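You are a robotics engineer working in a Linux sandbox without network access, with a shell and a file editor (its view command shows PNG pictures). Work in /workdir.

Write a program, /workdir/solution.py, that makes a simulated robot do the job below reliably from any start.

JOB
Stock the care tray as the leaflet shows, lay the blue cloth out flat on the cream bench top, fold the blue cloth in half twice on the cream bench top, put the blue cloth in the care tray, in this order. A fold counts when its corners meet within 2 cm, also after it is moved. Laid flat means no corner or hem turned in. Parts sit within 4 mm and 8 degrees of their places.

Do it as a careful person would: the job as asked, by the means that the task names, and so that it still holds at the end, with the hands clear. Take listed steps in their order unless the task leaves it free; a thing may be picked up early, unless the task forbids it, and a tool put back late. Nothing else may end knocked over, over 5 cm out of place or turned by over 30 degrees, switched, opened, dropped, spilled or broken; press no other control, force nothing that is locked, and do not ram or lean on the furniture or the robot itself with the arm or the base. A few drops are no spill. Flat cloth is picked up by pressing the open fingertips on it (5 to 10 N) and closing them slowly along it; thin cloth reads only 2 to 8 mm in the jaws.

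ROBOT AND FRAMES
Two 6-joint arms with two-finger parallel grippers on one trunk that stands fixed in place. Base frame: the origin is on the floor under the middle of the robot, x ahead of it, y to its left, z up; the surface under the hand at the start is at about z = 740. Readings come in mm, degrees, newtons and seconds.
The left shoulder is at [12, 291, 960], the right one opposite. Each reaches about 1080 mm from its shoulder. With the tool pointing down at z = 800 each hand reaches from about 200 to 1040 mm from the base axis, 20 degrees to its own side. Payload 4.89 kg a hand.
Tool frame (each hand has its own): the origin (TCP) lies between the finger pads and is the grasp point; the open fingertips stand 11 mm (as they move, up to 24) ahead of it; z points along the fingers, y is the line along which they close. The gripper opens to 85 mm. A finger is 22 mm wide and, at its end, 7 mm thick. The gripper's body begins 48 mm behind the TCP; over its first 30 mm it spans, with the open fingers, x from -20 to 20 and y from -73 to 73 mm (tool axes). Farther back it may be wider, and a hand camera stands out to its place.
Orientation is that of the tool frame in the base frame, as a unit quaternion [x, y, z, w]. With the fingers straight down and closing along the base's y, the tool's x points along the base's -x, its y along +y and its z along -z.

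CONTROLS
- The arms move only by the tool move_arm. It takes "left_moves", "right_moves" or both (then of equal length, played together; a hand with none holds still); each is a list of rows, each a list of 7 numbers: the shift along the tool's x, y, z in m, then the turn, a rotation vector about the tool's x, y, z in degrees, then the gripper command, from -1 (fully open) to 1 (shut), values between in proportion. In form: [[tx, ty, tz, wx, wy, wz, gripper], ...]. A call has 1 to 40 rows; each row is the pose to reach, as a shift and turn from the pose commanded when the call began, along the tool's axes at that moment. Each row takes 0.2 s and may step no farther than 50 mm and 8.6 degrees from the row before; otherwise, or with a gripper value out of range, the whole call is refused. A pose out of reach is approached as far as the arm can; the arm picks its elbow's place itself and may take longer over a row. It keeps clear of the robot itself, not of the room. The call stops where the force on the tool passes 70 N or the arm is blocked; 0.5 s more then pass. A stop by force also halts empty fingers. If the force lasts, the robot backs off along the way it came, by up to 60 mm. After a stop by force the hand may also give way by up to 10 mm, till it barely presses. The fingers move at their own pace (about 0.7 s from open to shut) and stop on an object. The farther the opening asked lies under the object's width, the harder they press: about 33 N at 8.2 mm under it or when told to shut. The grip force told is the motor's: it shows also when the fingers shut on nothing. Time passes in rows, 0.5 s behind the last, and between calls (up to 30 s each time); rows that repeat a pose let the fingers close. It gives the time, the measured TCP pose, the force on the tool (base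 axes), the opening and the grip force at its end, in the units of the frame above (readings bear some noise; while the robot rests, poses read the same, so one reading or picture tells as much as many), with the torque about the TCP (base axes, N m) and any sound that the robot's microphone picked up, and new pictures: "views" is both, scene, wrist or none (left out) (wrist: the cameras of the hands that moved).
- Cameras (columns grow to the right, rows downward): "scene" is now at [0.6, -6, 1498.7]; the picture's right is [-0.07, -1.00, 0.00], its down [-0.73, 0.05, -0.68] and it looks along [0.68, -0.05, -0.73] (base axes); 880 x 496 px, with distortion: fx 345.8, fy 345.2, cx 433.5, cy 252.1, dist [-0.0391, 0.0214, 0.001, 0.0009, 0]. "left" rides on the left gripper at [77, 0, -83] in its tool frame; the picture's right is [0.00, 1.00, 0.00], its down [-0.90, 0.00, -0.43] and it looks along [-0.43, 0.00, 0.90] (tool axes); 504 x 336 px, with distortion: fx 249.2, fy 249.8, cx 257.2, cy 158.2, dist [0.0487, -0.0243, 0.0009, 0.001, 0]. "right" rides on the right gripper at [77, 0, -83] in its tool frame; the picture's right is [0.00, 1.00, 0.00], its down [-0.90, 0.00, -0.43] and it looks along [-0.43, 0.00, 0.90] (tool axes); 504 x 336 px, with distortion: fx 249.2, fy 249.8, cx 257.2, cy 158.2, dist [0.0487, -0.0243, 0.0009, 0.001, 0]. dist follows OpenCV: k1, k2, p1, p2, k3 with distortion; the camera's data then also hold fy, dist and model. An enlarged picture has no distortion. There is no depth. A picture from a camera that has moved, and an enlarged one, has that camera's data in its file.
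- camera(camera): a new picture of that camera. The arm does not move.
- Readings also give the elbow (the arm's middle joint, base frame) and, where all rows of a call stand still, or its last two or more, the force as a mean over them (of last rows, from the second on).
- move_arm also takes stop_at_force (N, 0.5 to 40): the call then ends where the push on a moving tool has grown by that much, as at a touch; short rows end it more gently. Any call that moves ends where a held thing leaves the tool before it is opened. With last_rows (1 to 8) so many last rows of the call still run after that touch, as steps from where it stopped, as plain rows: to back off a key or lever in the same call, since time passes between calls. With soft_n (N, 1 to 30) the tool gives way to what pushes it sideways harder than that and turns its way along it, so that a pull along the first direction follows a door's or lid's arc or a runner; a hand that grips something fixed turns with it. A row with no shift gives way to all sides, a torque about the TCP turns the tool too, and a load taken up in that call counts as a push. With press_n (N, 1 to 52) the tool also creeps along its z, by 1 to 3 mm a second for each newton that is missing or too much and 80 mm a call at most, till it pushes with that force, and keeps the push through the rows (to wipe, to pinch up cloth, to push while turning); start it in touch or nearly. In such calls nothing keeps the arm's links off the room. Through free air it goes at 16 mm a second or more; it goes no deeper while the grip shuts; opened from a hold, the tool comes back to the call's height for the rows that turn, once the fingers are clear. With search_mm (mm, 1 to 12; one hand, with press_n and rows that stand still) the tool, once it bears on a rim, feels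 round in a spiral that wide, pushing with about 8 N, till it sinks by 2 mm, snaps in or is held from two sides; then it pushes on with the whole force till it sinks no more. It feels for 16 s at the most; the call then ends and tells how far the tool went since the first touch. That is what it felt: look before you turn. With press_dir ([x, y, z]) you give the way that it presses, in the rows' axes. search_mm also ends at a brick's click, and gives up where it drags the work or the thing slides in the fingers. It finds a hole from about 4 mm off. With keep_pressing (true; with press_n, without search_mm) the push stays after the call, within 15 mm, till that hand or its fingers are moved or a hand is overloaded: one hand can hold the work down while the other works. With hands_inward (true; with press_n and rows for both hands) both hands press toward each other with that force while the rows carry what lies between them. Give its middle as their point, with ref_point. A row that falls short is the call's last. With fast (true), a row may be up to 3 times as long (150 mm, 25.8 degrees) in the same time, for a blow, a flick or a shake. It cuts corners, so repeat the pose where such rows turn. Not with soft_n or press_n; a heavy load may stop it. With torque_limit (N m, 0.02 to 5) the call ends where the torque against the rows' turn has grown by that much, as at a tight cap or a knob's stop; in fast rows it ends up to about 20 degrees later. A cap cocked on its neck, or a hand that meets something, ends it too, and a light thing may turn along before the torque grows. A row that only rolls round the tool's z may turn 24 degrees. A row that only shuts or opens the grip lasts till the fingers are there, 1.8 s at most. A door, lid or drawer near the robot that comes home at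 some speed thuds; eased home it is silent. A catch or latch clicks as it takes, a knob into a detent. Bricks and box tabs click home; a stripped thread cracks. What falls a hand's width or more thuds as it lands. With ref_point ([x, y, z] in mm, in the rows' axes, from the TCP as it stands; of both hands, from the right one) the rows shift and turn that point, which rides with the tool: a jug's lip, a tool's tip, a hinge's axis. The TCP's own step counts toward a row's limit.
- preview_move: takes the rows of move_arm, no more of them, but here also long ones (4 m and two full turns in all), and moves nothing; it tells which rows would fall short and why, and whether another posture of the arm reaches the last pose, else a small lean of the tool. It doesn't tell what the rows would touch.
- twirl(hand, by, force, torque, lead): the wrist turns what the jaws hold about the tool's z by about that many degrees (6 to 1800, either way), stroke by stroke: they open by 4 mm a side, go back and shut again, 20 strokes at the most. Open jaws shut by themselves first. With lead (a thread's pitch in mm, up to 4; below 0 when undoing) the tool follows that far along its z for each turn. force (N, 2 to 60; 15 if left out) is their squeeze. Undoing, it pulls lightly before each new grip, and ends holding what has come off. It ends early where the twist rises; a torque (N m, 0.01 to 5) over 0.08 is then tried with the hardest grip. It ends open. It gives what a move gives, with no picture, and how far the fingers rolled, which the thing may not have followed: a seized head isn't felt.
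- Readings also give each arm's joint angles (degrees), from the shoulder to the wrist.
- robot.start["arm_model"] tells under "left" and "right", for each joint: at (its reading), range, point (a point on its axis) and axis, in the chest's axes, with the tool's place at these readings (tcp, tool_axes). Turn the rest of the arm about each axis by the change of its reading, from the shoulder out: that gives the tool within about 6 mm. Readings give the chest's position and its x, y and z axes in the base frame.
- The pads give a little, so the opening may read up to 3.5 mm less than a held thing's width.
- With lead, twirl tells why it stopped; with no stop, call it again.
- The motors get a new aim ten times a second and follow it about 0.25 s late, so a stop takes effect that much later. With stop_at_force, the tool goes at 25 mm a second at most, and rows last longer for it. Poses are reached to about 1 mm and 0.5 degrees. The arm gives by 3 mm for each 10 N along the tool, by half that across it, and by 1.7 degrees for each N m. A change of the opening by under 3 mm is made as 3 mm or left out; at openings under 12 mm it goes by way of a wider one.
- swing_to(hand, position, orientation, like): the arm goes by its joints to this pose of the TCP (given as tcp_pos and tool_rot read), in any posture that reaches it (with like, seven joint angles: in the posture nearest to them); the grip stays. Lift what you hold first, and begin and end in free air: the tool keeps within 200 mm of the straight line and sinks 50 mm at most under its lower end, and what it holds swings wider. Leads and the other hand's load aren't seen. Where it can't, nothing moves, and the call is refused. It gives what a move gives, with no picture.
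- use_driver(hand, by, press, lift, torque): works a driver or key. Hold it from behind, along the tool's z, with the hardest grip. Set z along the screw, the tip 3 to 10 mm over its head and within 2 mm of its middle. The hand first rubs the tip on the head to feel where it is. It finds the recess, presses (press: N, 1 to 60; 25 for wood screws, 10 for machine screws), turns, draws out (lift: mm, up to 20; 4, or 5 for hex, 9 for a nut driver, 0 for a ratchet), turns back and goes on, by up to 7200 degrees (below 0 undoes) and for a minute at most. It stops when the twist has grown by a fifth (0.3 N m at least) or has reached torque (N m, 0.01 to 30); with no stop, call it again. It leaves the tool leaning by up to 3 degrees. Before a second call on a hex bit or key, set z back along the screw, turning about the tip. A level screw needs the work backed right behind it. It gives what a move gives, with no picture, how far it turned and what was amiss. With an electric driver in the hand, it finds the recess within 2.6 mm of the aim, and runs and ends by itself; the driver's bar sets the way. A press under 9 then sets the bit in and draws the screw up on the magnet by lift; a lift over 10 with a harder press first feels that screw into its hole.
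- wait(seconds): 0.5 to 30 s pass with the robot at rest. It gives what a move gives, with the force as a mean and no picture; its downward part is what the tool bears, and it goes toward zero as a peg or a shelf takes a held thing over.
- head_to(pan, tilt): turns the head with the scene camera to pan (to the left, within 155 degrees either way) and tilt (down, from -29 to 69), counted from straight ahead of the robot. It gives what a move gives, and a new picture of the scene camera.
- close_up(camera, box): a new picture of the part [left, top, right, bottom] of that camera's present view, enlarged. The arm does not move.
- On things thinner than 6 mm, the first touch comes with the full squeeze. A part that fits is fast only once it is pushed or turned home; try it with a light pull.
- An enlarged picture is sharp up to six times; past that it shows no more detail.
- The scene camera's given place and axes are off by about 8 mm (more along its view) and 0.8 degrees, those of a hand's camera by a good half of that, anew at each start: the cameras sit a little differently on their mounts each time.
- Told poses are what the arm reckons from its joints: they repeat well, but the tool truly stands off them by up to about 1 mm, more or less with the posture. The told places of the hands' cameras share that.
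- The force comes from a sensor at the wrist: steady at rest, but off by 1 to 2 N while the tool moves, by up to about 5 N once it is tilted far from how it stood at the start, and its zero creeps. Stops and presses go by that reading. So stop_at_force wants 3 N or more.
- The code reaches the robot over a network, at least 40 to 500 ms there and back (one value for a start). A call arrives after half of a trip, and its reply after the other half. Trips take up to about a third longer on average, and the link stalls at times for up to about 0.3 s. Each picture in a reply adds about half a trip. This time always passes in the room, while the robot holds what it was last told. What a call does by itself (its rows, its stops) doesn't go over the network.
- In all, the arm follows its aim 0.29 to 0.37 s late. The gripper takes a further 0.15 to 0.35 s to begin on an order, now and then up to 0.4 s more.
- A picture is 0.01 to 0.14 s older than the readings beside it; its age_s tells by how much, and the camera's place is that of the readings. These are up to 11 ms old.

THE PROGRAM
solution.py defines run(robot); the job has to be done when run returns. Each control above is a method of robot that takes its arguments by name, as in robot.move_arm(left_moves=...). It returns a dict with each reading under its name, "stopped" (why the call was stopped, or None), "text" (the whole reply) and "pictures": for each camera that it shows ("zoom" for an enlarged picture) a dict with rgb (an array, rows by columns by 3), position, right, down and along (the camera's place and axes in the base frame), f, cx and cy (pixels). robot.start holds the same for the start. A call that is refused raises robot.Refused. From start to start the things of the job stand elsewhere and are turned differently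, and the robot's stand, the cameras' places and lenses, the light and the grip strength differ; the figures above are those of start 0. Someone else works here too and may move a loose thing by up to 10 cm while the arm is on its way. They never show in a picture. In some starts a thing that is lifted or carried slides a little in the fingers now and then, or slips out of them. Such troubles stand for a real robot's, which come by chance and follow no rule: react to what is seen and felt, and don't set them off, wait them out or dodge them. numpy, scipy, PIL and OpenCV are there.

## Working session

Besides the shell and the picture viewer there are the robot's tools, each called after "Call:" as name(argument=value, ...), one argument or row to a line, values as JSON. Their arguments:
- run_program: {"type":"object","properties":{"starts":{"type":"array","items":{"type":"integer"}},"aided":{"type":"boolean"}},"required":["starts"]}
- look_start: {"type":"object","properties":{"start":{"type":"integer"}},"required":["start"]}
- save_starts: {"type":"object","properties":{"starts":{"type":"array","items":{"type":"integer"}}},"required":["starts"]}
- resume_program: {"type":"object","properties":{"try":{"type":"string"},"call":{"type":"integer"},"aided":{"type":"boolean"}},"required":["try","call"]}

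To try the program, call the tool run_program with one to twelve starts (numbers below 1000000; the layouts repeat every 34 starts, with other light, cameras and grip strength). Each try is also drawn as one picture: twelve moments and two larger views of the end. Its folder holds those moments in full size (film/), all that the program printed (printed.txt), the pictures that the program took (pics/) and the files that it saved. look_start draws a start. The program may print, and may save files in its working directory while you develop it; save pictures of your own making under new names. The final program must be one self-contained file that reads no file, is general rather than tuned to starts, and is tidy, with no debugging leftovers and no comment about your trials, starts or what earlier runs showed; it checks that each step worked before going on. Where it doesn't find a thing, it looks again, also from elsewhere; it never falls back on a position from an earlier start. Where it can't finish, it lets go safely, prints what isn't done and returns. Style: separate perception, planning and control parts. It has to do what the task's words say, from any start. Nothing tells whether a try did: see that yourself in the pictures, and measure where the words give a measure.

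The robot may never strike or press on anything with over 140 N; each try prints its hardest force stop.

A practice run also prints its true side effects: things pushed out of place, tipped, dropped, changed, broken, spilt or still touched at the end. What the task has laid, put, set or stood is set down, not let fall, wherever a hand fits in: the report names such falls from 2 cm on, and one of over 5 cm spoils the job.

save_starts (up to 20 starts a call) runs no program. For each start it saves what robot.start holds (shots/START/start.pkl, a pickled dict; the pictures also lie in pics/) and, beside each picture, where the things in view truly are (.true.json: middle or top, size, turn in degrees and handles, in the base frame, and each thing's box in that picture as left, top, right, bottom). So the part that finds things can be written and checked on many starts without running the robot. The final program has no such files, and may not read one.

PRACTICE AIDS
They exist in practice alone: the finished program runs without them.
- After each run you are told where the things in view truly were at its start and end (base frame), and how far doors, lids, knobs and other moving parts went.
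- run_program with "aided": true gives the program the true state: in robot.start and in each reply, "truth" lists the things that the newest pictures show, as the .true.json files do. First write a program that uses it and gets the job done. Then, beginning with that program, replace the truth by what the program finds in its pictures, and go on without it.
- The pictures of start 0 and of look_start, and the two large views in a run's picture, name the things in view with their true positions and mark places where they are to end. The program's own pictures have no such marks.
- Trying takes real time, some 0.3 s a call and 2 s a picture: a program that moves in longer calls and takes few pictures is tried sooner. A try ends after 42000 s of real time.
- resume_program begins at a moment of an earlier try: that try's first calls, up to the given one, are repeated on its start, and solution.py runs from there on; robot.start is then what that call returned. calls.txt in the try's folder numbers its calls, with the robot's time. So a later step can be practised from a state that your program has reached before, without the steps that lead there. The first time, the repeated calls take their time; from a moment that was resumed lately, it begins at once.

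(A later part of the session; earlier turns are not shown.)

```bash
cd /workdir && cat src/a_geometry.py src/b_things.py src/c_view.py src/f_cloth.py
```

```text
"""Stock the care tray, spread the cloth, fold it twice and lay it in the tray.

Parts: geometry, knowledge of the things, perception, planning, control, steps of the job.
Lengths are in mm and angles in degrees, in the robot's base frame.
"""
import itertools
import math
from collections import namedtuple

import cv2
import numpy as np
from scipy import ndimage
from scipy.spatial.transform import Rotation


# ======================================================================================
# Geometry
# ======================================================================================

UP = np.array([0.0, 0.0, 1.0])
HANDS = ("left", "right")
OTHER = {"left": "right", "right": "left"}
Pose = namedtuple("Pose", "p R")


class Trouble(Exception):
    """A step could not be done."""


def norm(v):
    return float(np.linalg.norm(v))


def unit(v):
    return np.asarray(v, float) / max(norm(v), 1e-9)


def at(p, z=0.0):
    """The point over p at height z."""
    return np.array([p[0], p[1], z], float)


def apart(p, q):
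    """Distance as seen from above."""
    return math.hypot(p[0] - q[0], p[1] - q[1])


def heading(angle):
    return np.array([math.cos(math.radians(angle)), math.sin(math.radians(angle)), 0.0])


def bearing(v):
    return math.degrees(math.atan2(v[1], v[0]))


def wrap(angle):
    return (angle + 180.0) % 360.0 - 180.0


def cross(a, b):
    return np.array([a[1] * b[2] - a[2] * b[1], a[2] * b[0] - a[0] * b[2], a[0] * b[1] - a[1] * b[0]])


def rotation(vector):
    """Matrix of a rotation vector given in degrees."""
    return cv2.Rodrigues(np.radians(np.asarray(vector, float)))[0]


def rotation_vector(R):
    return Rotation.from_matrix(R).as_rotvec(degrees=True)


def tool_axes(yaw, pitch=0.0):
    """Fingers down, the hand facing yaw with its camera behind; pitch swings the fingers toward yaw."""
    face, c, s = heading(yaw), math.cos(math.radians(pitch)), math.sin(math.radians(pitch))
    return np.column_stack([-c * face - s * UP, heading(yaw + 90), s * face - c * UP])


def leaned(R, toward, angle):
    """R with the fingers swung by angle toward a bearing."""
    return rotation(heading(toward - 90) * angle) @ R


def yaw_of(R):
    return bearing(R[:, 1]) - 90.0


def ring(centre, radius, count):
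    """Points of a level circle and their outward directions."""
    angles = np.arange(count) * 2 * math.pi / count
    outward = np.column_stack([np.cos(angles), np.sin(angles), np.zeros(count)])
    return centre + radius * outward, outward


# ======================================================================================
# The things of the job
# ======================================================================================

# bands: (from height, to height, radius at the lower end, at the upper end, colour);
# hole: its place in the tray; hold: height of the grasp; label: heights of the label's white field.
Kind = namedtuple("Kind", "name radius height bands hole hold label")

LEAFLET_ORDER = (
    Kind("worktop oil bottle", 20.0, 106.0,
         ((0, 77, 20, 20, "brown"), (77, 91, 20, 10, "brown"), (91, 106, 10.5, 10.5, "black")),
         (105.0, 78.0), 65.0, (30, 50)),
    Kind("wood soap bottle", 16.0, 98.0,
         ((0, 72, 16, 16, "green"), (72, 83, 16, 10, "green"), (83, 98, 10.5, 10.5, "white")),
         (105.0, 26.0), 58.0, (30, 51)),
    Kind("beeswax jar", 24.0, 52.0,
         ((0, 39, 23.5, 23.5, "gold"), (39, 52, 24, 24, "gold")), (105.0, -31.0), 51.0, (7, 23)),
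    Kind("touch-up stick", 10.5, 70.0,
         ((0, 50, 10.5, 10.5, "red"), (50, 70, 10.5, 10.5, "red")), (79.0, -87.0), 60.0, None),
    Kind("touch-up pen", 7.0, 72.0,
         ((0, 52, 7, 7, "white"), (52, 72, 7, 7, "black")), (131.0, -87.0), 62.0, None),
)

LABEL_SPAN = 153
BENCH_Z = 740.0
BENCH_WIDTH, BENCH_DEPTH = 1300.0, 800.0


class Placed:
    """Something that stands on the bench: u runs along its yaw, v to the left of that."""

    def __init__(self, centre, yaw):
        self.centre, self.yaw = np.array(centre, float), float(yaw)
        self.axes = np.array([heading(yaw), heading(yaw + 90), UP])

    def point(self, u, v, height=0.0):
        return self.centre + np.array([u, v, height], float) @ self.axes

    def local(self, points):
        return (np.asarray(points, float) - self.centre) @ self.axes.T

    def box_distance(self, points, low, high):
        """Distance from a box given in own axes; negative inside."""
        local = self.local(points)
        out = np.maximum(np.array(low) - local, local - np.array(high))
        return np.linalg.norm(np.maximum(out, 0), axis=-1) + np.minimum(out.max(-1), 0)


class Bench(Placed):
    """Placed by the middle of its front edge."""

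    def inset(self, points):
        """How far the points lie inside the top's edges."""
        local = self.local(points)
        return np.minimum(np.minimum(local[..., 0], BENCH_DEPTH - local[..., 0]),
                          BENCH_WIDTH / 2 - abs(local[..., 1]))

    def distance(self, points):
        return self.box_distance(points, (0, -BENCH_WIDTH, -BENCH_Z), (BENCH_DEPTH, BENCH_WIDTH, 0))


class Leaflet(Placed):
    """Placed by the middle of its foot; it leans back toward its yaw."""
    WIDTH, LENGTH, LEAN = 420.0, 297.0, 27.0
    # Its pictures: across, up the sheet, half width, half height, and how brown they are.
    PICTURES = ((153, 190, 36, 16, 1.0), (51, 190, 36, 16, 0.5), (-51, 190, 36, 16, 0.5), (-153, 195, 48, 35, 0.55),
                (153, 70, 48, 33, 0.5), (51, 72, 46, 30, 0.5), (-51, 70, 36, 16, 1.0), (-153, 64, 45, 33, 1.1))

    @classmethod
    def pattern(cls):
        """Points of the sheet and round it in own axes, and how brown each is."""
        across, up = np.mgrid[-250:251:12.5, -20:290:12.5].reshape(2, -1)
        brown = sum(shade * ((abs(across - v) <= width) & (abs(up - h) <= height))
                    for v, h, width, height, shade in cls.PICTURES)
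        lean = math.radians(cls.LEAN)
        return np.column_stack([up * math.sin(lean), across, up * math.cos(lean)]), brown

    def distance(self, points):
        lean, local = math.radians(self.LEAN), self.local(points)
        before = local[..., 2] * math.sin(lean) - local[..., 0] * math.cos(lean)
        return np.maximum(before, self.box_distance(points, (0, -self.WIDTH / 2, -50), (200, self.WIDTH / 2, 275)))


class Tray(Placed):
    """u runs from the open compartment to the block with the holes."""
    HALF = (155.0, 112.0)
    WALL, RIM, BLOCK_TOP, FLOOR = 8.0, 40.0, 30.0, 6.0
    BLOCK_FROM, PLAY = 55.0, 1.0

    def hole(self, kind, height=BLOCK_TOP):
        return self.point(*kind.hole, height)

    def compartment(self):
        return self.point((self.BLOCK_FROM - self.HALF[0] + self.WALL) / 2, 0, self.FLOOR)

    def footprint_distance(self, points):
        return self.box_distance(points, (-self.HALF[0], -self.HALF[1], -1e3), (*self.HALF, 1e3))

    def support(self, points):
        """Height over the bench of what lies under the points."""
        block = self.local(points)[..., 0] > self.BLOCK_FROM
        return np.where(self.footprint_distance(points) < 0, np.where(block, self.BLOCK_TOP, self.FLOOR), 0.0)

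    def distance(self, points):
        (u, v), wall = self.HALF, self.WALL
        boxes = (((self.BLOCK_FROM, -v, -50), (u, v, self.BLOCK_TOP)), ((-u, -v, -50), (wall - u, v, self.RIM)),
                 ((-u, -v, -50), (self.BLOCK_FROM, wall - v, self.RIM)),
                 ((-u, v - wall, -50), (self.BLOCK_FROM, v, self.RIM)))
        return np.min([self.box_distance(points, *box) for box in boxes], 0)

    @classmethod
    def outline(cls, empty):
        """Points on the top edges in own axes, their outward directions, and which are rims of holes."""
        points, outward, rims = [], [], []
        for kind in empty:
            rim = ring(np.array([*kind.hole, cls.BLOCK_TOP]), kind.radius + cls.PLAY, 32)
            points += list(rim[0])
            outward += list(rim[1])
            rims += [True] * 32
        (u, v), edges = cls.HALF, []
        for side in (-1, 1):
            for inset in (0, cls.WALL):
                edges.append(((25 - u, side * (v - inset), cls.RIM), (40, side * (v - inset), cls.RIM), (0, side, 0)))
            edges.append(((65, side * v, cls.BLOCK_TOP), (u - 10, side * v, cls.BLOCK_TOP), (0, side, 0)))
        edges += [((inset - u, 25 - v, cls.RIM), (inset - u, v - 25, cls.RIM), (-1, 0, 0)) for inset in (0, cls.WALL)]
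        edges.append(((u, 10 - v, cls.BLOCK_TOP), (u, v - 10, cls.BLOCK_TOP), (1, 0, 0)))
        for first, last, direction in edges:
            points += list(np.linspace(first, last, 16))
            outward += [direction] * 16
            rims += [False] * 16
        return np.array(points), np.array(outward, float), np.array(rims)


CLOTH_SIDE = 290.0


# ======================================================================================
# Perception
# ======================================================================================

class View:
    """A picture with its camera. mount corrects the told camera: turn, then shift, in its own axes."""

    def __init__(self, picture, camera, mount):
        self.camera = camera
        self.rgb = np.asarray(picture["rgb"], np.float32)
        self.told = Pose(np.array(picture["position"], float),
                         np.column_stack([picture["right"], picture["down"], picture["along"]]))
        self.focal = np.array([picture["f"], picture.get("fy", picture["f"])], float)
        self.middle = np.array([picture["cx"], picture["cy"]], float)
        self.dist = np.array(picture["dist"], float) if picture.get("dist") is not None else np.zeros(5)
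        self.size = np.array(self.rgb.shape[1::-1])
        self.unhidden = np.ones(self.rgb.shape[:2], np.float32)
        self.remount(mount)

    def hide(self, spheres):
        """Marks the parts of the picture that show the robot, given as spheres."""
        for *centre, radius in spheres:
            depth = (centre - self.eye) @ self.axes[:, 2]
            if depth > max(3 * radius, 0.5 * norm(centre - self.eye)):
                size = (radius + 3) * self.focal[0] / depth
                cv2.circle(self.unhidden, tuple(int(value) for value in self.project(centre)), int(size), 0, -1)
        return self

    def remount(self, mount):
        self.eye = self.told.p + self.told.R @ mount[3:]
        self.axes = self.told.R @ rotation(mount[:3])

    def project(self, points):
        local = (np.asarray(points, float) - self.eye) @ self.axes
        depth = np.maximum(local[..., 2], 1.0)
        x, y = local[..., 0] / depth, local[..., 1] / depth
        if self.dist.any():
            k1, k2, p1, p2, k3 = self.dist
            r = np.minimum(x * x + y * y, 3.0)
            gain = 1 + r * (k1 + r * (k2 + r * k3))
            x, y = (x * gain + 2 * p1 * x * y + p2 * (r + 2 * x * x),
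                    y * gain + p1 * (r + 2 * y * y) + 2 * p2 * x * y)
        return np.stack([x, y], -1) * self.focal + self.middle

    def rays(self, pixels):
        flat = (np.asarray(pixels, float).reshape(-1, 2) - self.middle) / self.focal
        if self.dist.any():
            flat = cv2.undistortPoints(flat[:, None], np.eye(3), self.dist)[:, 0]
        return np.column_stack([flat, np.ones(len(flat))]) @ self.axes.T

    def onto(self, pixels, z):
        """Where the rays through the pixels meet the level plane at z."""
        rays = self.rays(pixels)
        return self.eye + rays * ((z - self.eye[2]) / rays[:, 2])[:, None]

    def _read(self, layer, points, outside):
        pixels = self.project(points).astype(np.float32)
        sheet = pixels.reshape(-1, pixels.shape[-2], 2) if pixels.ndim > 1 else pixels.reshape(1, 1, 2)
        seen = cv2.remap(layer, sheet, None, cv2.INTER_LINEAR, borderValue=(outside,) * 3)
        return seen.reshape(pixels.shape[:-1] + layer.shape[2:])

    def colours(self, points):
        """Colours seen at an array of points, NaN outside the picture."""
        return self._read(self.rgb, points, np.nan)

    def shows(self, points):
        return self._read(self.unhidden, points, 0.0) > 0.5


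class Plan:
    """A level grid for redrawing pictures as seen from above: rows run along x, columns along y."""

    def __init__(self, low, high, z, step):
        self.low, self.z, self.step = np.array(low[:2], float), z, step
        x, y = np.arange(low[0], high[0], step), np.arange(low[1], high[1], step)
        self.points = np.stack(np.broadcast_arrays(x[:, None], y[None, :], float(z)), -1)

    @classmethod
    def around(cls, centre, half, z, step):
        return cls(np.array(centre[:2]) - half, np.array(centre[:2]) + half, z, step)

    def place(self, cells):
        cells = np.asarray(cells, float)
        return np.concatenate([self.low + cells * self.step, np.full(cells.shape[:-1] + (1,), self.z)], -1)

    def cell(self, points):
        return (np.asarray(points, float)[..., :2] - self.low) / self.step

    def read(self, layer, points, outside=0.0):
        cells = np.moveaxis(self.cell(points), -1, 0)
        return ndimage.map_coordinates(np.asarray(layer, np.float32), cells, order=1, cval=outside)


def tones(rgb):
    return np.log(rgb + 8.0)


def find_edges(view, points, outward, reach, brighter_outside=False):
    """The clearest change of colour within reach of each point, along its outward direction.

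    Returns the pixels and the heights of the steps found there; 0 where nothing is seen."""
    pace = min(0.25, reach / 12)
    shifts = np.arange(-reach - 1.0, reach + 1.0 + pace / 2, pace)
    profile = tones(view.colours(points[:, None] + shifts[:, None] * outward[:, None]))
    slope = ndimage.gaussian_filter1d(profile, 0.45 / pace, axis=1, order=1, mode="nearest") / pace
    steps = slope.mean(2) if brighter_outside else np.sqrt((slope ** 2).mean(2))
    steps = np.nan_to_num(steps)
    rows = np.arange(len(points))
    best = np.argmax(steps * np.exp(-0.5 * (shifts / reach) ** 2), 1).clip(1, len(shifts) - 2)
    before, peak, after = steps[rows, best - 1], steps[rows, best], steps[rows, best + 1]
    between = np.clip(0.5 * (after - before) / np.maximum(2 * peak - before - after, 1e-6), -1, 1)
    found = points + (shifts[best] + between * pace)[:, None] * outward
    return view.project(found), np.where(np.isnan(profile).any((1, 2)), 0.0, peak)


def robust_step(design, offsets, weights, trust, moved, tolerances):
    """The change of parameters that explains most of the offsets; trust holds moved plus the change near zero."""
    change = np.zeros(len(trust))
    for tolerance in tolerances:
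        scale = np.sqrt(weights) / (1 + ((offsets - design @ change) / tolerance) ** 2)
        change = np.linalg.lstsq(np.vstack([design * scale[:, None], np.diag(trust)]),
                                 np.r_[offsets * scale, -moved * trust], rcond=None)[0]
    return change


def blueness(view, reference, points):
    """About 1 where the view shows the cloth's colour at the points, about 0 elsewhere, NaN out of sight."""
    shade = shades(view.colours(points), reference)
    return np.minimum((shade[..., 2] - shade[..., 1]) / 0.76, shade[..., 2] / 0.3)


def largest_part(mask):
    labels, count = ndimage.label(mask)
    return labels == 1 + np.argmax(np.bincount(labels.ravel())[1:]) if count else mask


def spot_cloth(view, reference, bench):
    """Points of the bench top that the cloth covers in a view from afar."""
    corners = [bench.point(u, v) for u in (-20, BENCH_DEPTH) for v in (-BENCH_WIDTH / 2, BENCH_WIDTH / 2)]
    plan = Plan(np.min(corners, 0), np.max(corners, 0), BENCH_Z + 10, 5.0)
    blue = (np.nan_to_num(blueness(view, reference, plan.points)) > 0.55) & (bench.inset(plan.points) > 0)
    points = plan.points[largest_part(ndimage.binary_opening(blue))]
    return points if len(points) > 150 else None


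# A place to pinch, with the bearing from there into the cloth.
Pinch = namedtuple("Pinch", "point inward")
# A point of the outline: its index there, its angle, and how much it is like a corner that lies flat (0 to 1).
Tip = namedtuple("Tip", "point inward index angle squareness")


class Outline:
    """The cloth as seen from above: points 1 mm apart, running anticlockwise."""

    def __init__(self, plan, blue):
        mask = ndimage.binary_fill_holes(largest_part(ndimage.binary_opening(np.nan_to_num(blue) > 0.5)))
        self.area = float(mask.sum()) * plan.step ** 2
        self.whole = self.area > 4000 and not (ndimage.binary_dilation(mask, iterations=5) & np.isnan(blue)).any()
        if self.area > 500:
            self.centre = plan.points[mask].mean(0)
            border = max(cv2.findContours(mask.astype(np.uint8), cv2.RETR_EXTERNAL, cv2.CHAIN_APPROX_NONE)[0], key=len)
            points = plan.place(ndimage.gaussian_filter1d(border[:, 0, ::-1].astype(float), 1.0, axis=0, mode="wrap"))
            if np.cross(points - self.centre, np.roll(points, -1, 0) - self.centre)[:, 2].sum() < 0:
                points = points[::-1]
            runs = np.cumsum(np.linalg.norm(points - np.roll(points, 1, 0), axis=1))
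            self.points = np.column_stack([np.interp(np.arange(runs[-1]), runs, each, period=runs[-1]) for each in points.T])
            self.tips = self._tips()

    def run(self, first, count):
        return self.points[(first + np.arange(min(count, 0), max(count, 0))) % len(self.points)]

    def _tips(self):
        ahead, behind = (np.roll(self.points, shift, 0) - self.points for shift in (-25, 25))
        angles = np.degrees(np.arctan2(np.cross(ahead, behind)[:, 2], (ahead * behind).sum(1))) % 360
        tips = []
        for index in np.flatnonzero((angles == ndimage.minimum_filter1d(angles, 41, mode="wrap")) & (angles < 148)):
            point = self.points[index]
            legs = [self.run(index + 8 * way, 70 * way) for way in (1, -1)]
            lines = [fit_line(leg) for leg in legs]
            ways = [way * np.sign(way @ (middle - point)) for middle, way in lines]
            angle = (bearing(ways[1]) - bearing(ways[0])) % 360
            bent = max(abs(np.cross(np.vstack([leg, point]) - middle, way)[:, 2]).max()
                       for leg, (middle, way) in zip(legs, lines))
            squareness = math.exp(-0.5 * ((angle - 90) / 12) ** 2 - 0.5 * (bent / 5) ** 2)
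            tips.append(Tip(point, bearing(ahead[index]) + angles[index] / 2, int(index), float(angles[index]), squareness))
        return tips

    def edge(self, index):
        """Any point of the outline, as a tip."""
        points = self.run(index - 15, 31)
        return Tip(points[15], bearing(points[-1] - points[0]) + 90, index % len(self.points), 180.0, 0.0)

    def bulge(self, first, last):
        """How far the outline strays from the straight line, on its way from one tip to another."""
        points = self.run(first.index, (last.index - first.index) % len(self.points))
        return float(abs(np.cross(points - first.point, unit(last.point - first.point))[:, 2]).max())

    def quadrangle(self):
        """The corners of the four lines that fit the outline, anticlockwise, and the outline's distances from them."""
        box = cv2.boxPoints(cv2.minAreaRect(self.points[:, :2].astype(np.float32)))
        corners = sorted((at(corner, self.centre[2]) for corner in box), key=lambda corner: bearing(corner - self.centre))
        for _ in range(3):
            sides = np.array([side_distance(self.points, corners[i], corners[(i + 1) % 4]) for i in range(4)])
            lines = []
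            for i in range(4):
                own = self.points[sides.argmin(0) == i]
                lines.append(fit_line(own, 3.0) if len(own) > 10 else (corners[i], unit(corners[(i + 1) % 4] - corners[i])))
            corners = [meeting(lines[i - 1], lines[i]) for i in range(4)]
        return np.array(corners), np.min([side_distance(self.points, corners[i - 1], corners[i]) for i in range(4)], 0)

    def nearest(self, point):
        return self.points[np.argmin(np.linalg.norm(self.points - point, axis=1))]

    def corners(self):
        """The four outermost points toward the quadrangle's corners, anticlockwise, on the bench top."""
        return np.array([at(self.points[np.argmax(self.points @ unit(corner - self.centre))], BENCH_Z)
                         for corner in self.quadrangle()[0]])

    def bluntness(self, corner):
        """How much is missing of the tip at a corner: the gap to where the hems beside it meet."""
        index = int(np.argmin(np.linalg.norm(self.points - corner, axis=1)))
        tip = meeting(*(fit_line(self.run(index + 24 * way, 40 * way)) for way in (1, -1)))
        return float(np.min(np.linalg.norm(self.points - tip, axis=1))) * np.sign((tip - corner) @ (corner - self.centre))

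    def is_open(self):
        """Whether it shows four corners, so that smoothing can do the rest."""
        corners = self.corners()
        return (self.area > 0.82 * CLOTH_SIDE ** 2 and min(side_lengths(corners)) > 0.85 * CLOTH_SIDE
                and max(map(self.bluntness, corners)) < 11)

    def is_flat(self, leeway=0.0):
        """Whether it is the whole square, with no corner or hem turned in."""
        corners = self.corners()
        return (self.area > (CLOTH_SIDE - 1.5 - leeway) ** 2 and min(side_lengths(corners)) > CLOTH_SIDE - 5 - 2 * leeway
                and abs(apart(*corners[::2]) - apart(*corners[1::2])) < 12 + 4 * leeway and max(map(self.bluntness, corners)) < 8)

    def agrees(self, views, references):
        """Whether the views show the cloth just inside this outline and none just outside it."""
        points = self.points[::5]
        outward = np.cross(np.roll(points, -2, 0) - np.roll(points, 2, 0), UP)
        outward *= 9 / np.linalg.norm(outward, axis=1, keepdims=True)
        wrong, seen = 0, 0
        for view, reference in zip(views, references):
            shown = view.shows(points - outward) & view.shows(points + outward)
            bare = likeness(shades(view.colours(points - outward), reference), "bench") > 0.1
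            wrong += (shown & (bare | (blueness(view, reference, points + outward) > 0.7))).sum()
            seen += shown.sum()
        note("agrees", wrong, seen)
        return wrong <= 0.3 * seen


def corners_from(outline, side):
    """The outline's corners, beginning with those of the side that faces a bearing."""
    corners = outline.corners()
    facings = [bearing(last - first) - 90 for first, last in zip(corners, np.roll(corners, -1, 0))]
    return np.roll(corners, -np.argmin(abs(wrap(np.array(facings) - side))), 0)


def side_lengths(corners):
    return [apart(first, last) for first, last in zip(corners, np.roll(corners, -1, 0))]


def fit_line(points, tolerance=None):
    """A point of the best line and its direction; with a tolerance, points farther off count less."""
    weights = np.ones(len(points))
    for _ in range(4 if tolerance else 1):
        middle = weights @ points / weights.sum()
        way = np.linalg.svd((points - middle) * np.sqrt(weights)[:, None], full_matrices=False)[2][0]
        weights = 1 / (1 + (np.cross(points - middle, way)[:, 2] / (tolerance or 1)) ** 2) ** 2
    return middle, way


def meeting(first, second):
    return first[0] + first[1] * cross(second[0] - first[0], second[1])[2] / (cross(first[1], second[1])[2] or 1e-6)


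def side_distance(points, first, last):
    share = np.clip((points - first) @ (last - first) / max(norm(last - first) ** 2, 1e-6), 0, 1)
    return np.linalg.norm(points - first - share[:, None] * (last - first), axis=1)


def see_cloth(views, references, near, bench, z=BENCH_Z + 2):
    """The cloth's outline from views that may each show a part of it; the first view that shows a place counts."""
    plan = Plan.around(near, 380, z, 1.0)
    blue = np.full(plan.points.shape[:2], np.nan)
    for view, reference in zip(views, references):
        seen = blueness(view, reference, plan.points)
        seen[~(view.shows(plan.points))] = np.nan
        blue = np.where(np.isnan(blue), seen, blue)
    blue[bench.inset(plan.points) < -40] = 0
    return Outline(plan, blue)


def corner_drift(view, reference, corner, outward):
    """How far a corner of the cloth, which points toward a bearing, has moved. Nothing if it is not in plain sight."""
    plan = Plan.around(corner, 28, BENCH_Z + 2, 0.5)
    points = plan.points[largest_part(ndimage.binary_opening(np.nan_to_num(blueness(view, reference, plan.points)) > 0.5, iterations=3))]
    if len(points) > 200:
        tip = points[np.argmax(points @ heading(outward))]
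        if apart(tip, corner) < 22 and view.shows(ring(tip, 5, 8)[0]).all():
            return at(tip - corner)
    return np.zeros(3)
```

```bash
cd /workdir && cat src/g_arms.py src/m_control.py
```

```text
# ======================================================================================
# Planning
# ======================================================================================

CAMERA_ON_TOOL = np.array([77.0, 0.0, -83.0])
FULL_OPENING = 85.0


def fingertip_lead(opening):
    """How far the fingertips stand ahead of the TCP."""
    return 24.0 - 13.0 * (opening / FULL_OPENING) ** 2.3


def hand_spheres(opening):
    """Fingers, gripper body and camera as spheres (x, y, z, radius) in the tool's frame."""
    half, tip = opening / 2, fingertip_lead(opening)
    spheres = [(0, 0, z, 39) for z in (-95, -130, -165)] + [(0, 0, -70, 24), (45, 0, -100, 17), (77, 0, -90, 25)]
    spheres += [(-36, 0, z, 17) for z in (-85, -115)]
    for side in (-1, 1):
        spheres += [(x, side * (half + 4), z, 5) for x in (-6, 6) for z in (tip - 5, tip - 15)]
        spheres += [(0, side * (half + 10), tip - 30, 12), (0, side * (half + 14), tip - 48, 16),
                    (0, side * (38 + half * 0.38), -62, 20)]
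    return np.array(spheres, float)


class Arm:
    """Reach and bulk of one arm, with its elbow up."""
    UPPER, FORE, OFFSET, WRIST, TOOL = 425.0, 392.0, 134.0, 100.0, 242.0
    CLOSEST, ROLL, NOD, SWING = 205.0, 171.0, 271.0, 70.0

    def __init__(self, hand, start):
        self.hand, self.side = hand, 1.0 if hand == "left" else -1.0
        self.base = np.array(start["chest position"], float) + start["arm_model"][hand]["point"][0]

    def facing(self, pose):
        """Bearing of the plane in which the arm bends."""
        reach = pose.p - self.TOOL * pose.R[:, 2] - self.base
        return bearing(reach) + self.side * math.degrees(math.asin(self.OFFSET / max(apart(reach, (0, 0)), 135.0)))

    def _wrist(self, pose):
        outward = heading(self.facing(pose))
        normal = np.array([-outward[1], outward[0], 0.0])
        link = unit(cross(pose.R[:, 2], normal))
        centre = pose.p - self.TOOL * pose.R[:, 2]
        knuckle = centre - self.WRIST * link - self.base
        return outward, -self.side * normal, link, centre, knuckle @ outward, knuckle[2]

    def _bend(self, out, up):
        """How far the upper arm and the forearm rise over the level, in radians."""
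        stretch = min(max(math.hypot(out, up), 40.0), self.UPPER + self.FORE - 1e-6)
        return tuple(math.atan2(up, out) + way * math.acos((near ** 2 + stretch ** 2 - far ** 2) / (2 * near * stretch))
                     for way, near, far in ((1, self.UPPER, self.FORE), (-1, self.FORE, self.UPPER)))

    def slack(self, pose):
        """Room left to the ends of the arm's range, in mm; negative out of reach."""
        outward, inward, link, centre, out, up = self._wrist(pose)
        stretch = math.hypot(out, up)
        roll = math.degrees(math.acos(min(max(-link @ pose.R[:, 0], -1.0), 1.0)))
        nod = math.degrees(math.atan2(link[2], link @ outward) - self._bend(out, up)[1])
        swing = math.degrees(math.asin(min(abs(pose.R[:, 2] @ inward), 1.0)))
        return min(self.UPPER + self.FORE - stretch, stretch - self.CLOSEST, apart(centre, self.base) - 180.0,
                   5.0 * min(self.ROLL - roll, self.NOD - nod, self.SWING - swing))

    def spheres(self, pose, opening):
        outward, inward, link, centre, out, up = self._wrist(pose)
        rise = self._bend(out, up)[0]
        elbow = self.base + self.UPPER * (math.cos(rise) * outward + math.sin(rise) * UP)
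        end = self.base + out * outward + up * UP
        knuckle = centre - self.WRIST * link
        links = ((self.base + 138 * inward, elbow + 138 * inward, 6, 62), (elbow + 150 * inward, elbow, 3, 62),
                 (elbow, end, 8, 46), (end - 15 * inward, knuckle, 4, 44), (knuckle - 15 * link, centre, 3, 44),
                 (centre - 15 * pose.R[:, 2], centre + 50 * pose.R[:, 2], 2, 44))
        parts = [np.column_stack([first + np.outer(np.arange(count) / (count - 1), last - first), [radius] * count])
                 for first, last, count, radius in links]
        hand = hand_spheres(opening)
        hand[:, :3] = pose.p + hand[:, :3] @ pose.R.T
        return np.vstack(parts + [hand])

    def own_gap(self, pose):
        """From the hand to the upper arm and the forearm, and from the arm to the plate that it stands on."""
        spheres = self.spheres(pose, FULL_OPENING)
        plate = Placed(self.base, 0).box_distance(spheres[9:, :3], (-500, -1100, -900), (109, 1100, -158))
        return min(gap_between(spheres[:15], spheres[26:]) - 5, (plate - spheres[9:, 3]).min())

    def _lean_and_yaw(self, pose):
        axis = cross(-UP, pose.R[:, 2])
        lean = unit(axis) * math.degrees(math.atan2(norm(axis), -pose.R[2, 2]))
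        facing = self.facing(pose)
        return lean, facing + wrap(yaw_of(rotation(-lean) @ pose.R) - facing)

    def steps_between(self, first, last, pace):
        (lean, yaw), (last_lean, last_yaw) = self._lean_and_yaw(first), self._lean_and_yaw(last)
        turn = math.hypot(norm(last_lean - lean), last_yaw - yaw)
        return max(1, math.ceil(norm(last.p - first.p) / pace), math.ceil(turn / 7.5))

    def between(self, first, last, count):
        """count poses up to the last one, rolling the way round that the wrist allows."""
        (lean, yaw), (last_lean, last_yaw) = self._lean_and_yaw(first), self._lean_and_yaw(last)
        return [Pose(first.p + t * (last.p - first.p),
                     rotation(lean + t * (last_lean - lean)) @ tool_axes(yaw + t * (last_yaw - yaw)))
                for t in np.arange(1, count + 1) / count]

    def reaching(self, yaw, place, slack=15.0, most=36):
        """The pose with this yaw that leans outward no more than it has to; place gives the TCP for the axes."""
        upright = tool_axes(yaw)
        outward = bearing(place(upright) - self.base)
        for lean in range(0, most + 1, 3):
            axes = leaned(upright, outward, lean)
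            pose = Pose(place(axes), axes)
            if self.slack(pose) >= slack:
                return pose
        return None

    def viewpoint(self, target, distance, yaw, sight=(-12.0, 0.0), most=36):
        """A pose from which the hand's camera sees the target; sight: angles from the tool's z to its x and y."""
        ray = unit([math.tan(math.radians(sight[0])), math.tan(math.radians(sight[1])), 1.0])
        return self.reaching(yaw, lambda axes: target - axes @ (ray * distance + CAMERA_ON_TOOL), most=most)

    def rest(self):
        """Out of the way, and out of the scene camera's sight of the bench."""
        return Pose(np.array([400.0, self.side * 520.0, 1060.0]), tool_axes(0))


def gap_between(spheres, others):
    distances = np.linalg.norm(spheres[:, None, :3] - others[None, :, :3], axis=2)
    return float((distances - spheres[:, 3:] - others[:, 3]).min())


def item_spheres(item):
    kind = item.kind
    heights = np.linspace(kind.radius, kind.height - kind.radius, 4)
    return np.column_stack([item.foot + heights[:, None] * item.axis, [kind.radius * 1.25] * 4])


def item_distance(item, points):
    along = (points - item.foot) @ item.axis
    radial = np.linalg.norm(points - item.foot - along[..., None] * item.axis, axis=-1)
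    distances = []
    for low, high, radius, _, _ in item.kind.bands:
        out = np.stack([radial - radius, np.maximum(low - along, along - high)], -1)
        distances.append(np.linalg.norm(np.maximum(out, 0), axis=-1) + np.minimum(out.max(-1), 0))
    return np.min(distances, 0)


class World:
    """What is known of the things on the bench. heap: spheres round the cloth while it is to be left alone."""

    def __init__(self):
        self.bench = self.tray = self.leaflet = self.heap = None
        self.items = {}
        self.stocked = []

    def empty_holes(self):
        return [kind for kind in LEAFLET_ORDER if kind not in self.stocked]

    def standing(self):
        seated = [Item(kind, self.tray.hole(kind, Tray.FLOOR), UP) for kind in self.stocked]
        return seated + [item for kind, item in self.items.items() if kind not in self.stocked]

    def distance(self, points, but=None):
        """From the points to the nearest thing, leaving out the item of one kind."""
        distances = [thing.distance(points) for thing in (self.tray, self.leaflet) if thing]
        distances += [item_distance(item, points) for item in self.standing() if item.kind is not but]
        if self.heap is not None:
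            distances.append(np.linalg.norm(points[..., None, :] - self.heap, axis=-1).min(-1) - 35)
        return np.min(distances, 0) if distances else np.full(points.shape[:-1], 1e3)

    def resting_places(self, plan, kind, in_tray=False):
        """The places of the plan where an item could be."""
        points = plan.points.reshape(-1, 3)
        points = points[self.bench.inset(points) > 0]
        heights = self.tray.support(points)
        points = (points + heights[:, None] * UP)[(heights == 0) | in_tray]
        return points[self.distance(points + UP * kind.radius, kind) > kind.radius - 8]

    def roomy_places(self, near, kind):
        """Places on the bench with room all round, the nearest first."""
        points = self.resting_places(Plan.around(near, 500, BENCH_Z, 50.0), kind)
        points = points[(self.distance(points + UP * 20, kind) > 85) & (self.bench.inset(points) > 70)]
        return sorted(points, key=lambda point: apart(point, near))

    def over_bench(self, points):
        return self.bench.distance(points) if self.bench else points[:, 2] - BENCH_Z

    def clearance(self, spheres, but=None):
        """From the spheres to the nearest thing, and from all but the fingers to the bench."""
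        bulky = spheres[spheres[:, 3] > 16]
        return float(min((self.distance(spheres[:, :3], but) - spheres[:, 3]).min(),
                         (self.over_bench(bulky[:, :3]) - bulky[:, 3]).min(initial=1e3)))


def plan_route(arm, world, start, goal, opening, others, load=None, pace=45.0):
    """Poses from start to goal that keep clear of things and of the other arm, as low and direct as may be.

    load: the held item, in the tool's frame."""
    def room(pose):
        spheres = arm.spheres(pose, opening)
        free = min(world.clearance(spheres, load and load.kind), gap_between(spheres, others) - 15)
        if load:
            carried = item_spheres(Item(load.kind, pose.p + pose.R @ load.foot, pose.R @ load.axis))
            free = min(free, (world.distance(carried[:, :3], load.kind) - carried[:, 3]).min() + 12)
        return free

    needed = min(20.0, room(start) - 2, room(goal) - 2)
    low = max(start.p[2], goal.p[2])
    detours = [[]]
    for pull in (0.0, 0.12, 0.3):
        for z in (low, low + 30, low + 70, low + 130):
            detours.append([Pose(at(pose.p + pull * (arm.base - pose.p), z), pose.R) for pose in (start, goal)])
    detours.append([Pose(start.p + UP * 40, start.R), arm.rest(), Pose(goal.p + UP * 40, goal.R)])
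    for detour in detours:
        stations, poses = [start] + detour + [goal], []
        for first, last in zip(stations, stations[1:]):
            if norm(last.p - first.p) > 0.01 or last is goal or not np.allclose(first.R, last.R):
                poses += arm.between(first, last, arm.steps_between(first, last, pace))
        halfway = [Pose((a.p + b.p) / 2, b.R) for a, b in zip([start] + poses, poses)]
        if all(arm.slack(pose) > 1 for pose in poses) and all(room(pose) >= needed for pose in poses + halfway):
            return poses
    return None


# ======================================================================================
# Control
# ======================================================================================

class Control:
    """The robot's arms, grippers and cameras."""

    def __init__(self, robot, world):
        self.robot, self.world, self.state = robot, world, dict(robot.start)
        self.arms = {hand: Arm(hand, robot.start) for hand in HANDS}
        self.asked = {hand: min(self.opening(hand), FULL_OPENING) for hand in HANDS}
        self.loads = dict.fromkeys(HANDS)
        self.mounts = {camera: np.zeros(6) for camera in ("scene", *HANDS)}

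    def call(self, control, **arguments):
        reply = getattr(self.robot, control)(**arguments)
        self.state.update(reply)
        return reply

    def pose(self, hand):
        return Pose(np.array(self.state[hand + "_tcp_pos"], float),
                    Rotation.from_quat(self.state[hand + "_tool_rot"]).as_matrix())

    def opening(self, hand):
        return float(self.state[hand + "_opening"])

    def force(self, hand):
        return np.array(self.state[hand + "_ft_force"], float)

    def carried(self, hand):
        load, pose = self.loads[hand], self.pose(hand)
        return Item(load.kind, pose.p + pose.R @ load.foot, pose.R @ load.axis)

    def spheres(self, hand):
        return self.arms[hand].spheres(self.pose(hand), self.opening(hand))

    def _rows(self, hand, poses, openings):
        """Rows count from the commanded pose, which lies off the measured one by what the arm gives."""
        now, force = self.pose(hand), self.force(hand)
        give = (now.R.T @ force) * (0.15, 0.15, 0.3) if norm(force) > 3 else np.zeros(3)
        return [[*((now.R.T @ (pose.p - now.p) + give) / 1000).tolist(), *rotation_vector(now.R.T @ pose.R).tolist(),
                 1 - 2 * min(max(float(opening), 0.0), FULL_OPENING) / FULL_OPENING]
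                for pose, opening in zip(poses, openings)]

    def play(self, paths, openings=None, **options):
        """Plays equally long lists of poses, by hand. Returns why the move stopped early, or None."""
        count = len(next(iter(paths.values())))
        openings = {hand: np.broadcast_to((openings or self.asked).get(hand, self.asked[hand]), count)
                    for hand in paths}
        for first in range(0, count, 40):
            part = slice(first, first + 40)
            reply = self.call("move_arm", **options, **{hand + "_moves": self._rows(hand, path[part], openings[hand][part])
                                                        for hand, path in paths.items()})
            self.asked.update({hand: float(openings[hand][part][-1]) for hand in paths})
            if reply["stopped"]:
                return reply["stopped"]
            if not options and any(norm(self.pose(hand).p - path[part][-1].p) > 12 for hand, path in paths.items()):
                return "fell short"
        return None

    def move(self, stations, pace=45.0, openings=None, **options):
        """Moves the hands in step along straight lines through their stations."""
        paths = {hand: [self.pose(hand)] for hand in stations}
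        for goals in zip(*stations.values()):
            count = max(self.arms[hand].steps_between(paths[hand][-1], goal, pace) for hand, goal in zip(stations, goals))
            for hand, goal in zip(stations, goals):
                paths[hand] += self.arms[hand].between(paths[hand][-1], goal, count)
        return self.play({hand: path[1:] for hand, path in paths.items()}, openings, **options)

    def lift(self, hands, height, pace=30.0):
        """Straight up, or as far as the arms reach."""
        goals = {}
        for hand in hands:
            now = self.pose(hand)
            poses = [Pose(now.p + UP * height * share, now.R) for share in (1.0, 0.75, 0.5, 0.25)]
            goals[hand] = [next((pose for pose in poses if self.arms[hand].slack(pose) > 2), now)]
        return self.move(goals, pace)

    def grip(self, hands, opening, **options):
        return self.play({hand: [self.pose(hand)] for hand in hands}, dict.fromkeys(hands, opening), **options)

    def route(self, hand, goal, opening=None, pace=45.0):
        width = max(self.opening(hand), opening or 0.0)
        return plan_route(self.arms[hand], self.world, self.pose(hand), goal, width, self.spheres(OTHER[hand]),
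                          self.loads[hand], pace)

    def travel(self, hand, goal, opening=None, pace=45.0):
        """Takes a hand to a pose in free air by a clear way. Returns why it did not get there, or None."""
        poses = self.route(hand, goal, opening, pace)
        if poses is None:
            return "no clear way"
        return self.play({hand: poses}, None if opening is None else {hand: opening})

    def rest(self, hands=HANDS):
        for hand in sorted(hands, key=lambda hand: -self.pose(hand).p[2]):
            goal, now = self.arms[hand].rest(), self.pose(hand)
            if norm(now.p - goal.p) > 10:
                self.travel(hand, goal)

    def _view(self, picture, camera):
        return View(picture, camera, self.mounts[camera]).hide(np.vstack([self.spheres(hand) for hand in HANDS]))

    def turn_head(self, target):
        sight = np.asarray(target, float) - self.robot.start["pictures"]["scene"]["position"]
        reply = self.call("head_to", pan=bearing(sight), tilt=math.degrees(math.atan2(-sight[2], apart(sight, (0, 0)))))
        return self._view(reply["pictures"]["scene"], "scene")

    def look(self, camera):
        return self._view(self.call("camera", camera=camera)["pictures"][camera], camera)

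    def enlarge(self, view, points, margin=0.0):
        """An enlarged picture of the part of the camera's present view that holds the points."""
        points = np.atleast_2d(points)
        pixels = view.project(points)
        pad = margin * view.focal[0] / max(((points - view.eye) @ view.axes[:, 2]).min(), 30.0)
        low = np.clip(pixels.min(0) - pad, 0, view.size - 24)
        high = np.clip(pixels.max(0) + pad, low + 24, view.size)
        reply = self.call("close_up", camera=view.camera, box=[int(value) for value in (*low, *high)])
        return self._view(reply["pictures"]["zoom"], view.camera)

    def look_closely(self, camera, points, margin):
        return self.enlarge(self.look(camera), points, margin)
```

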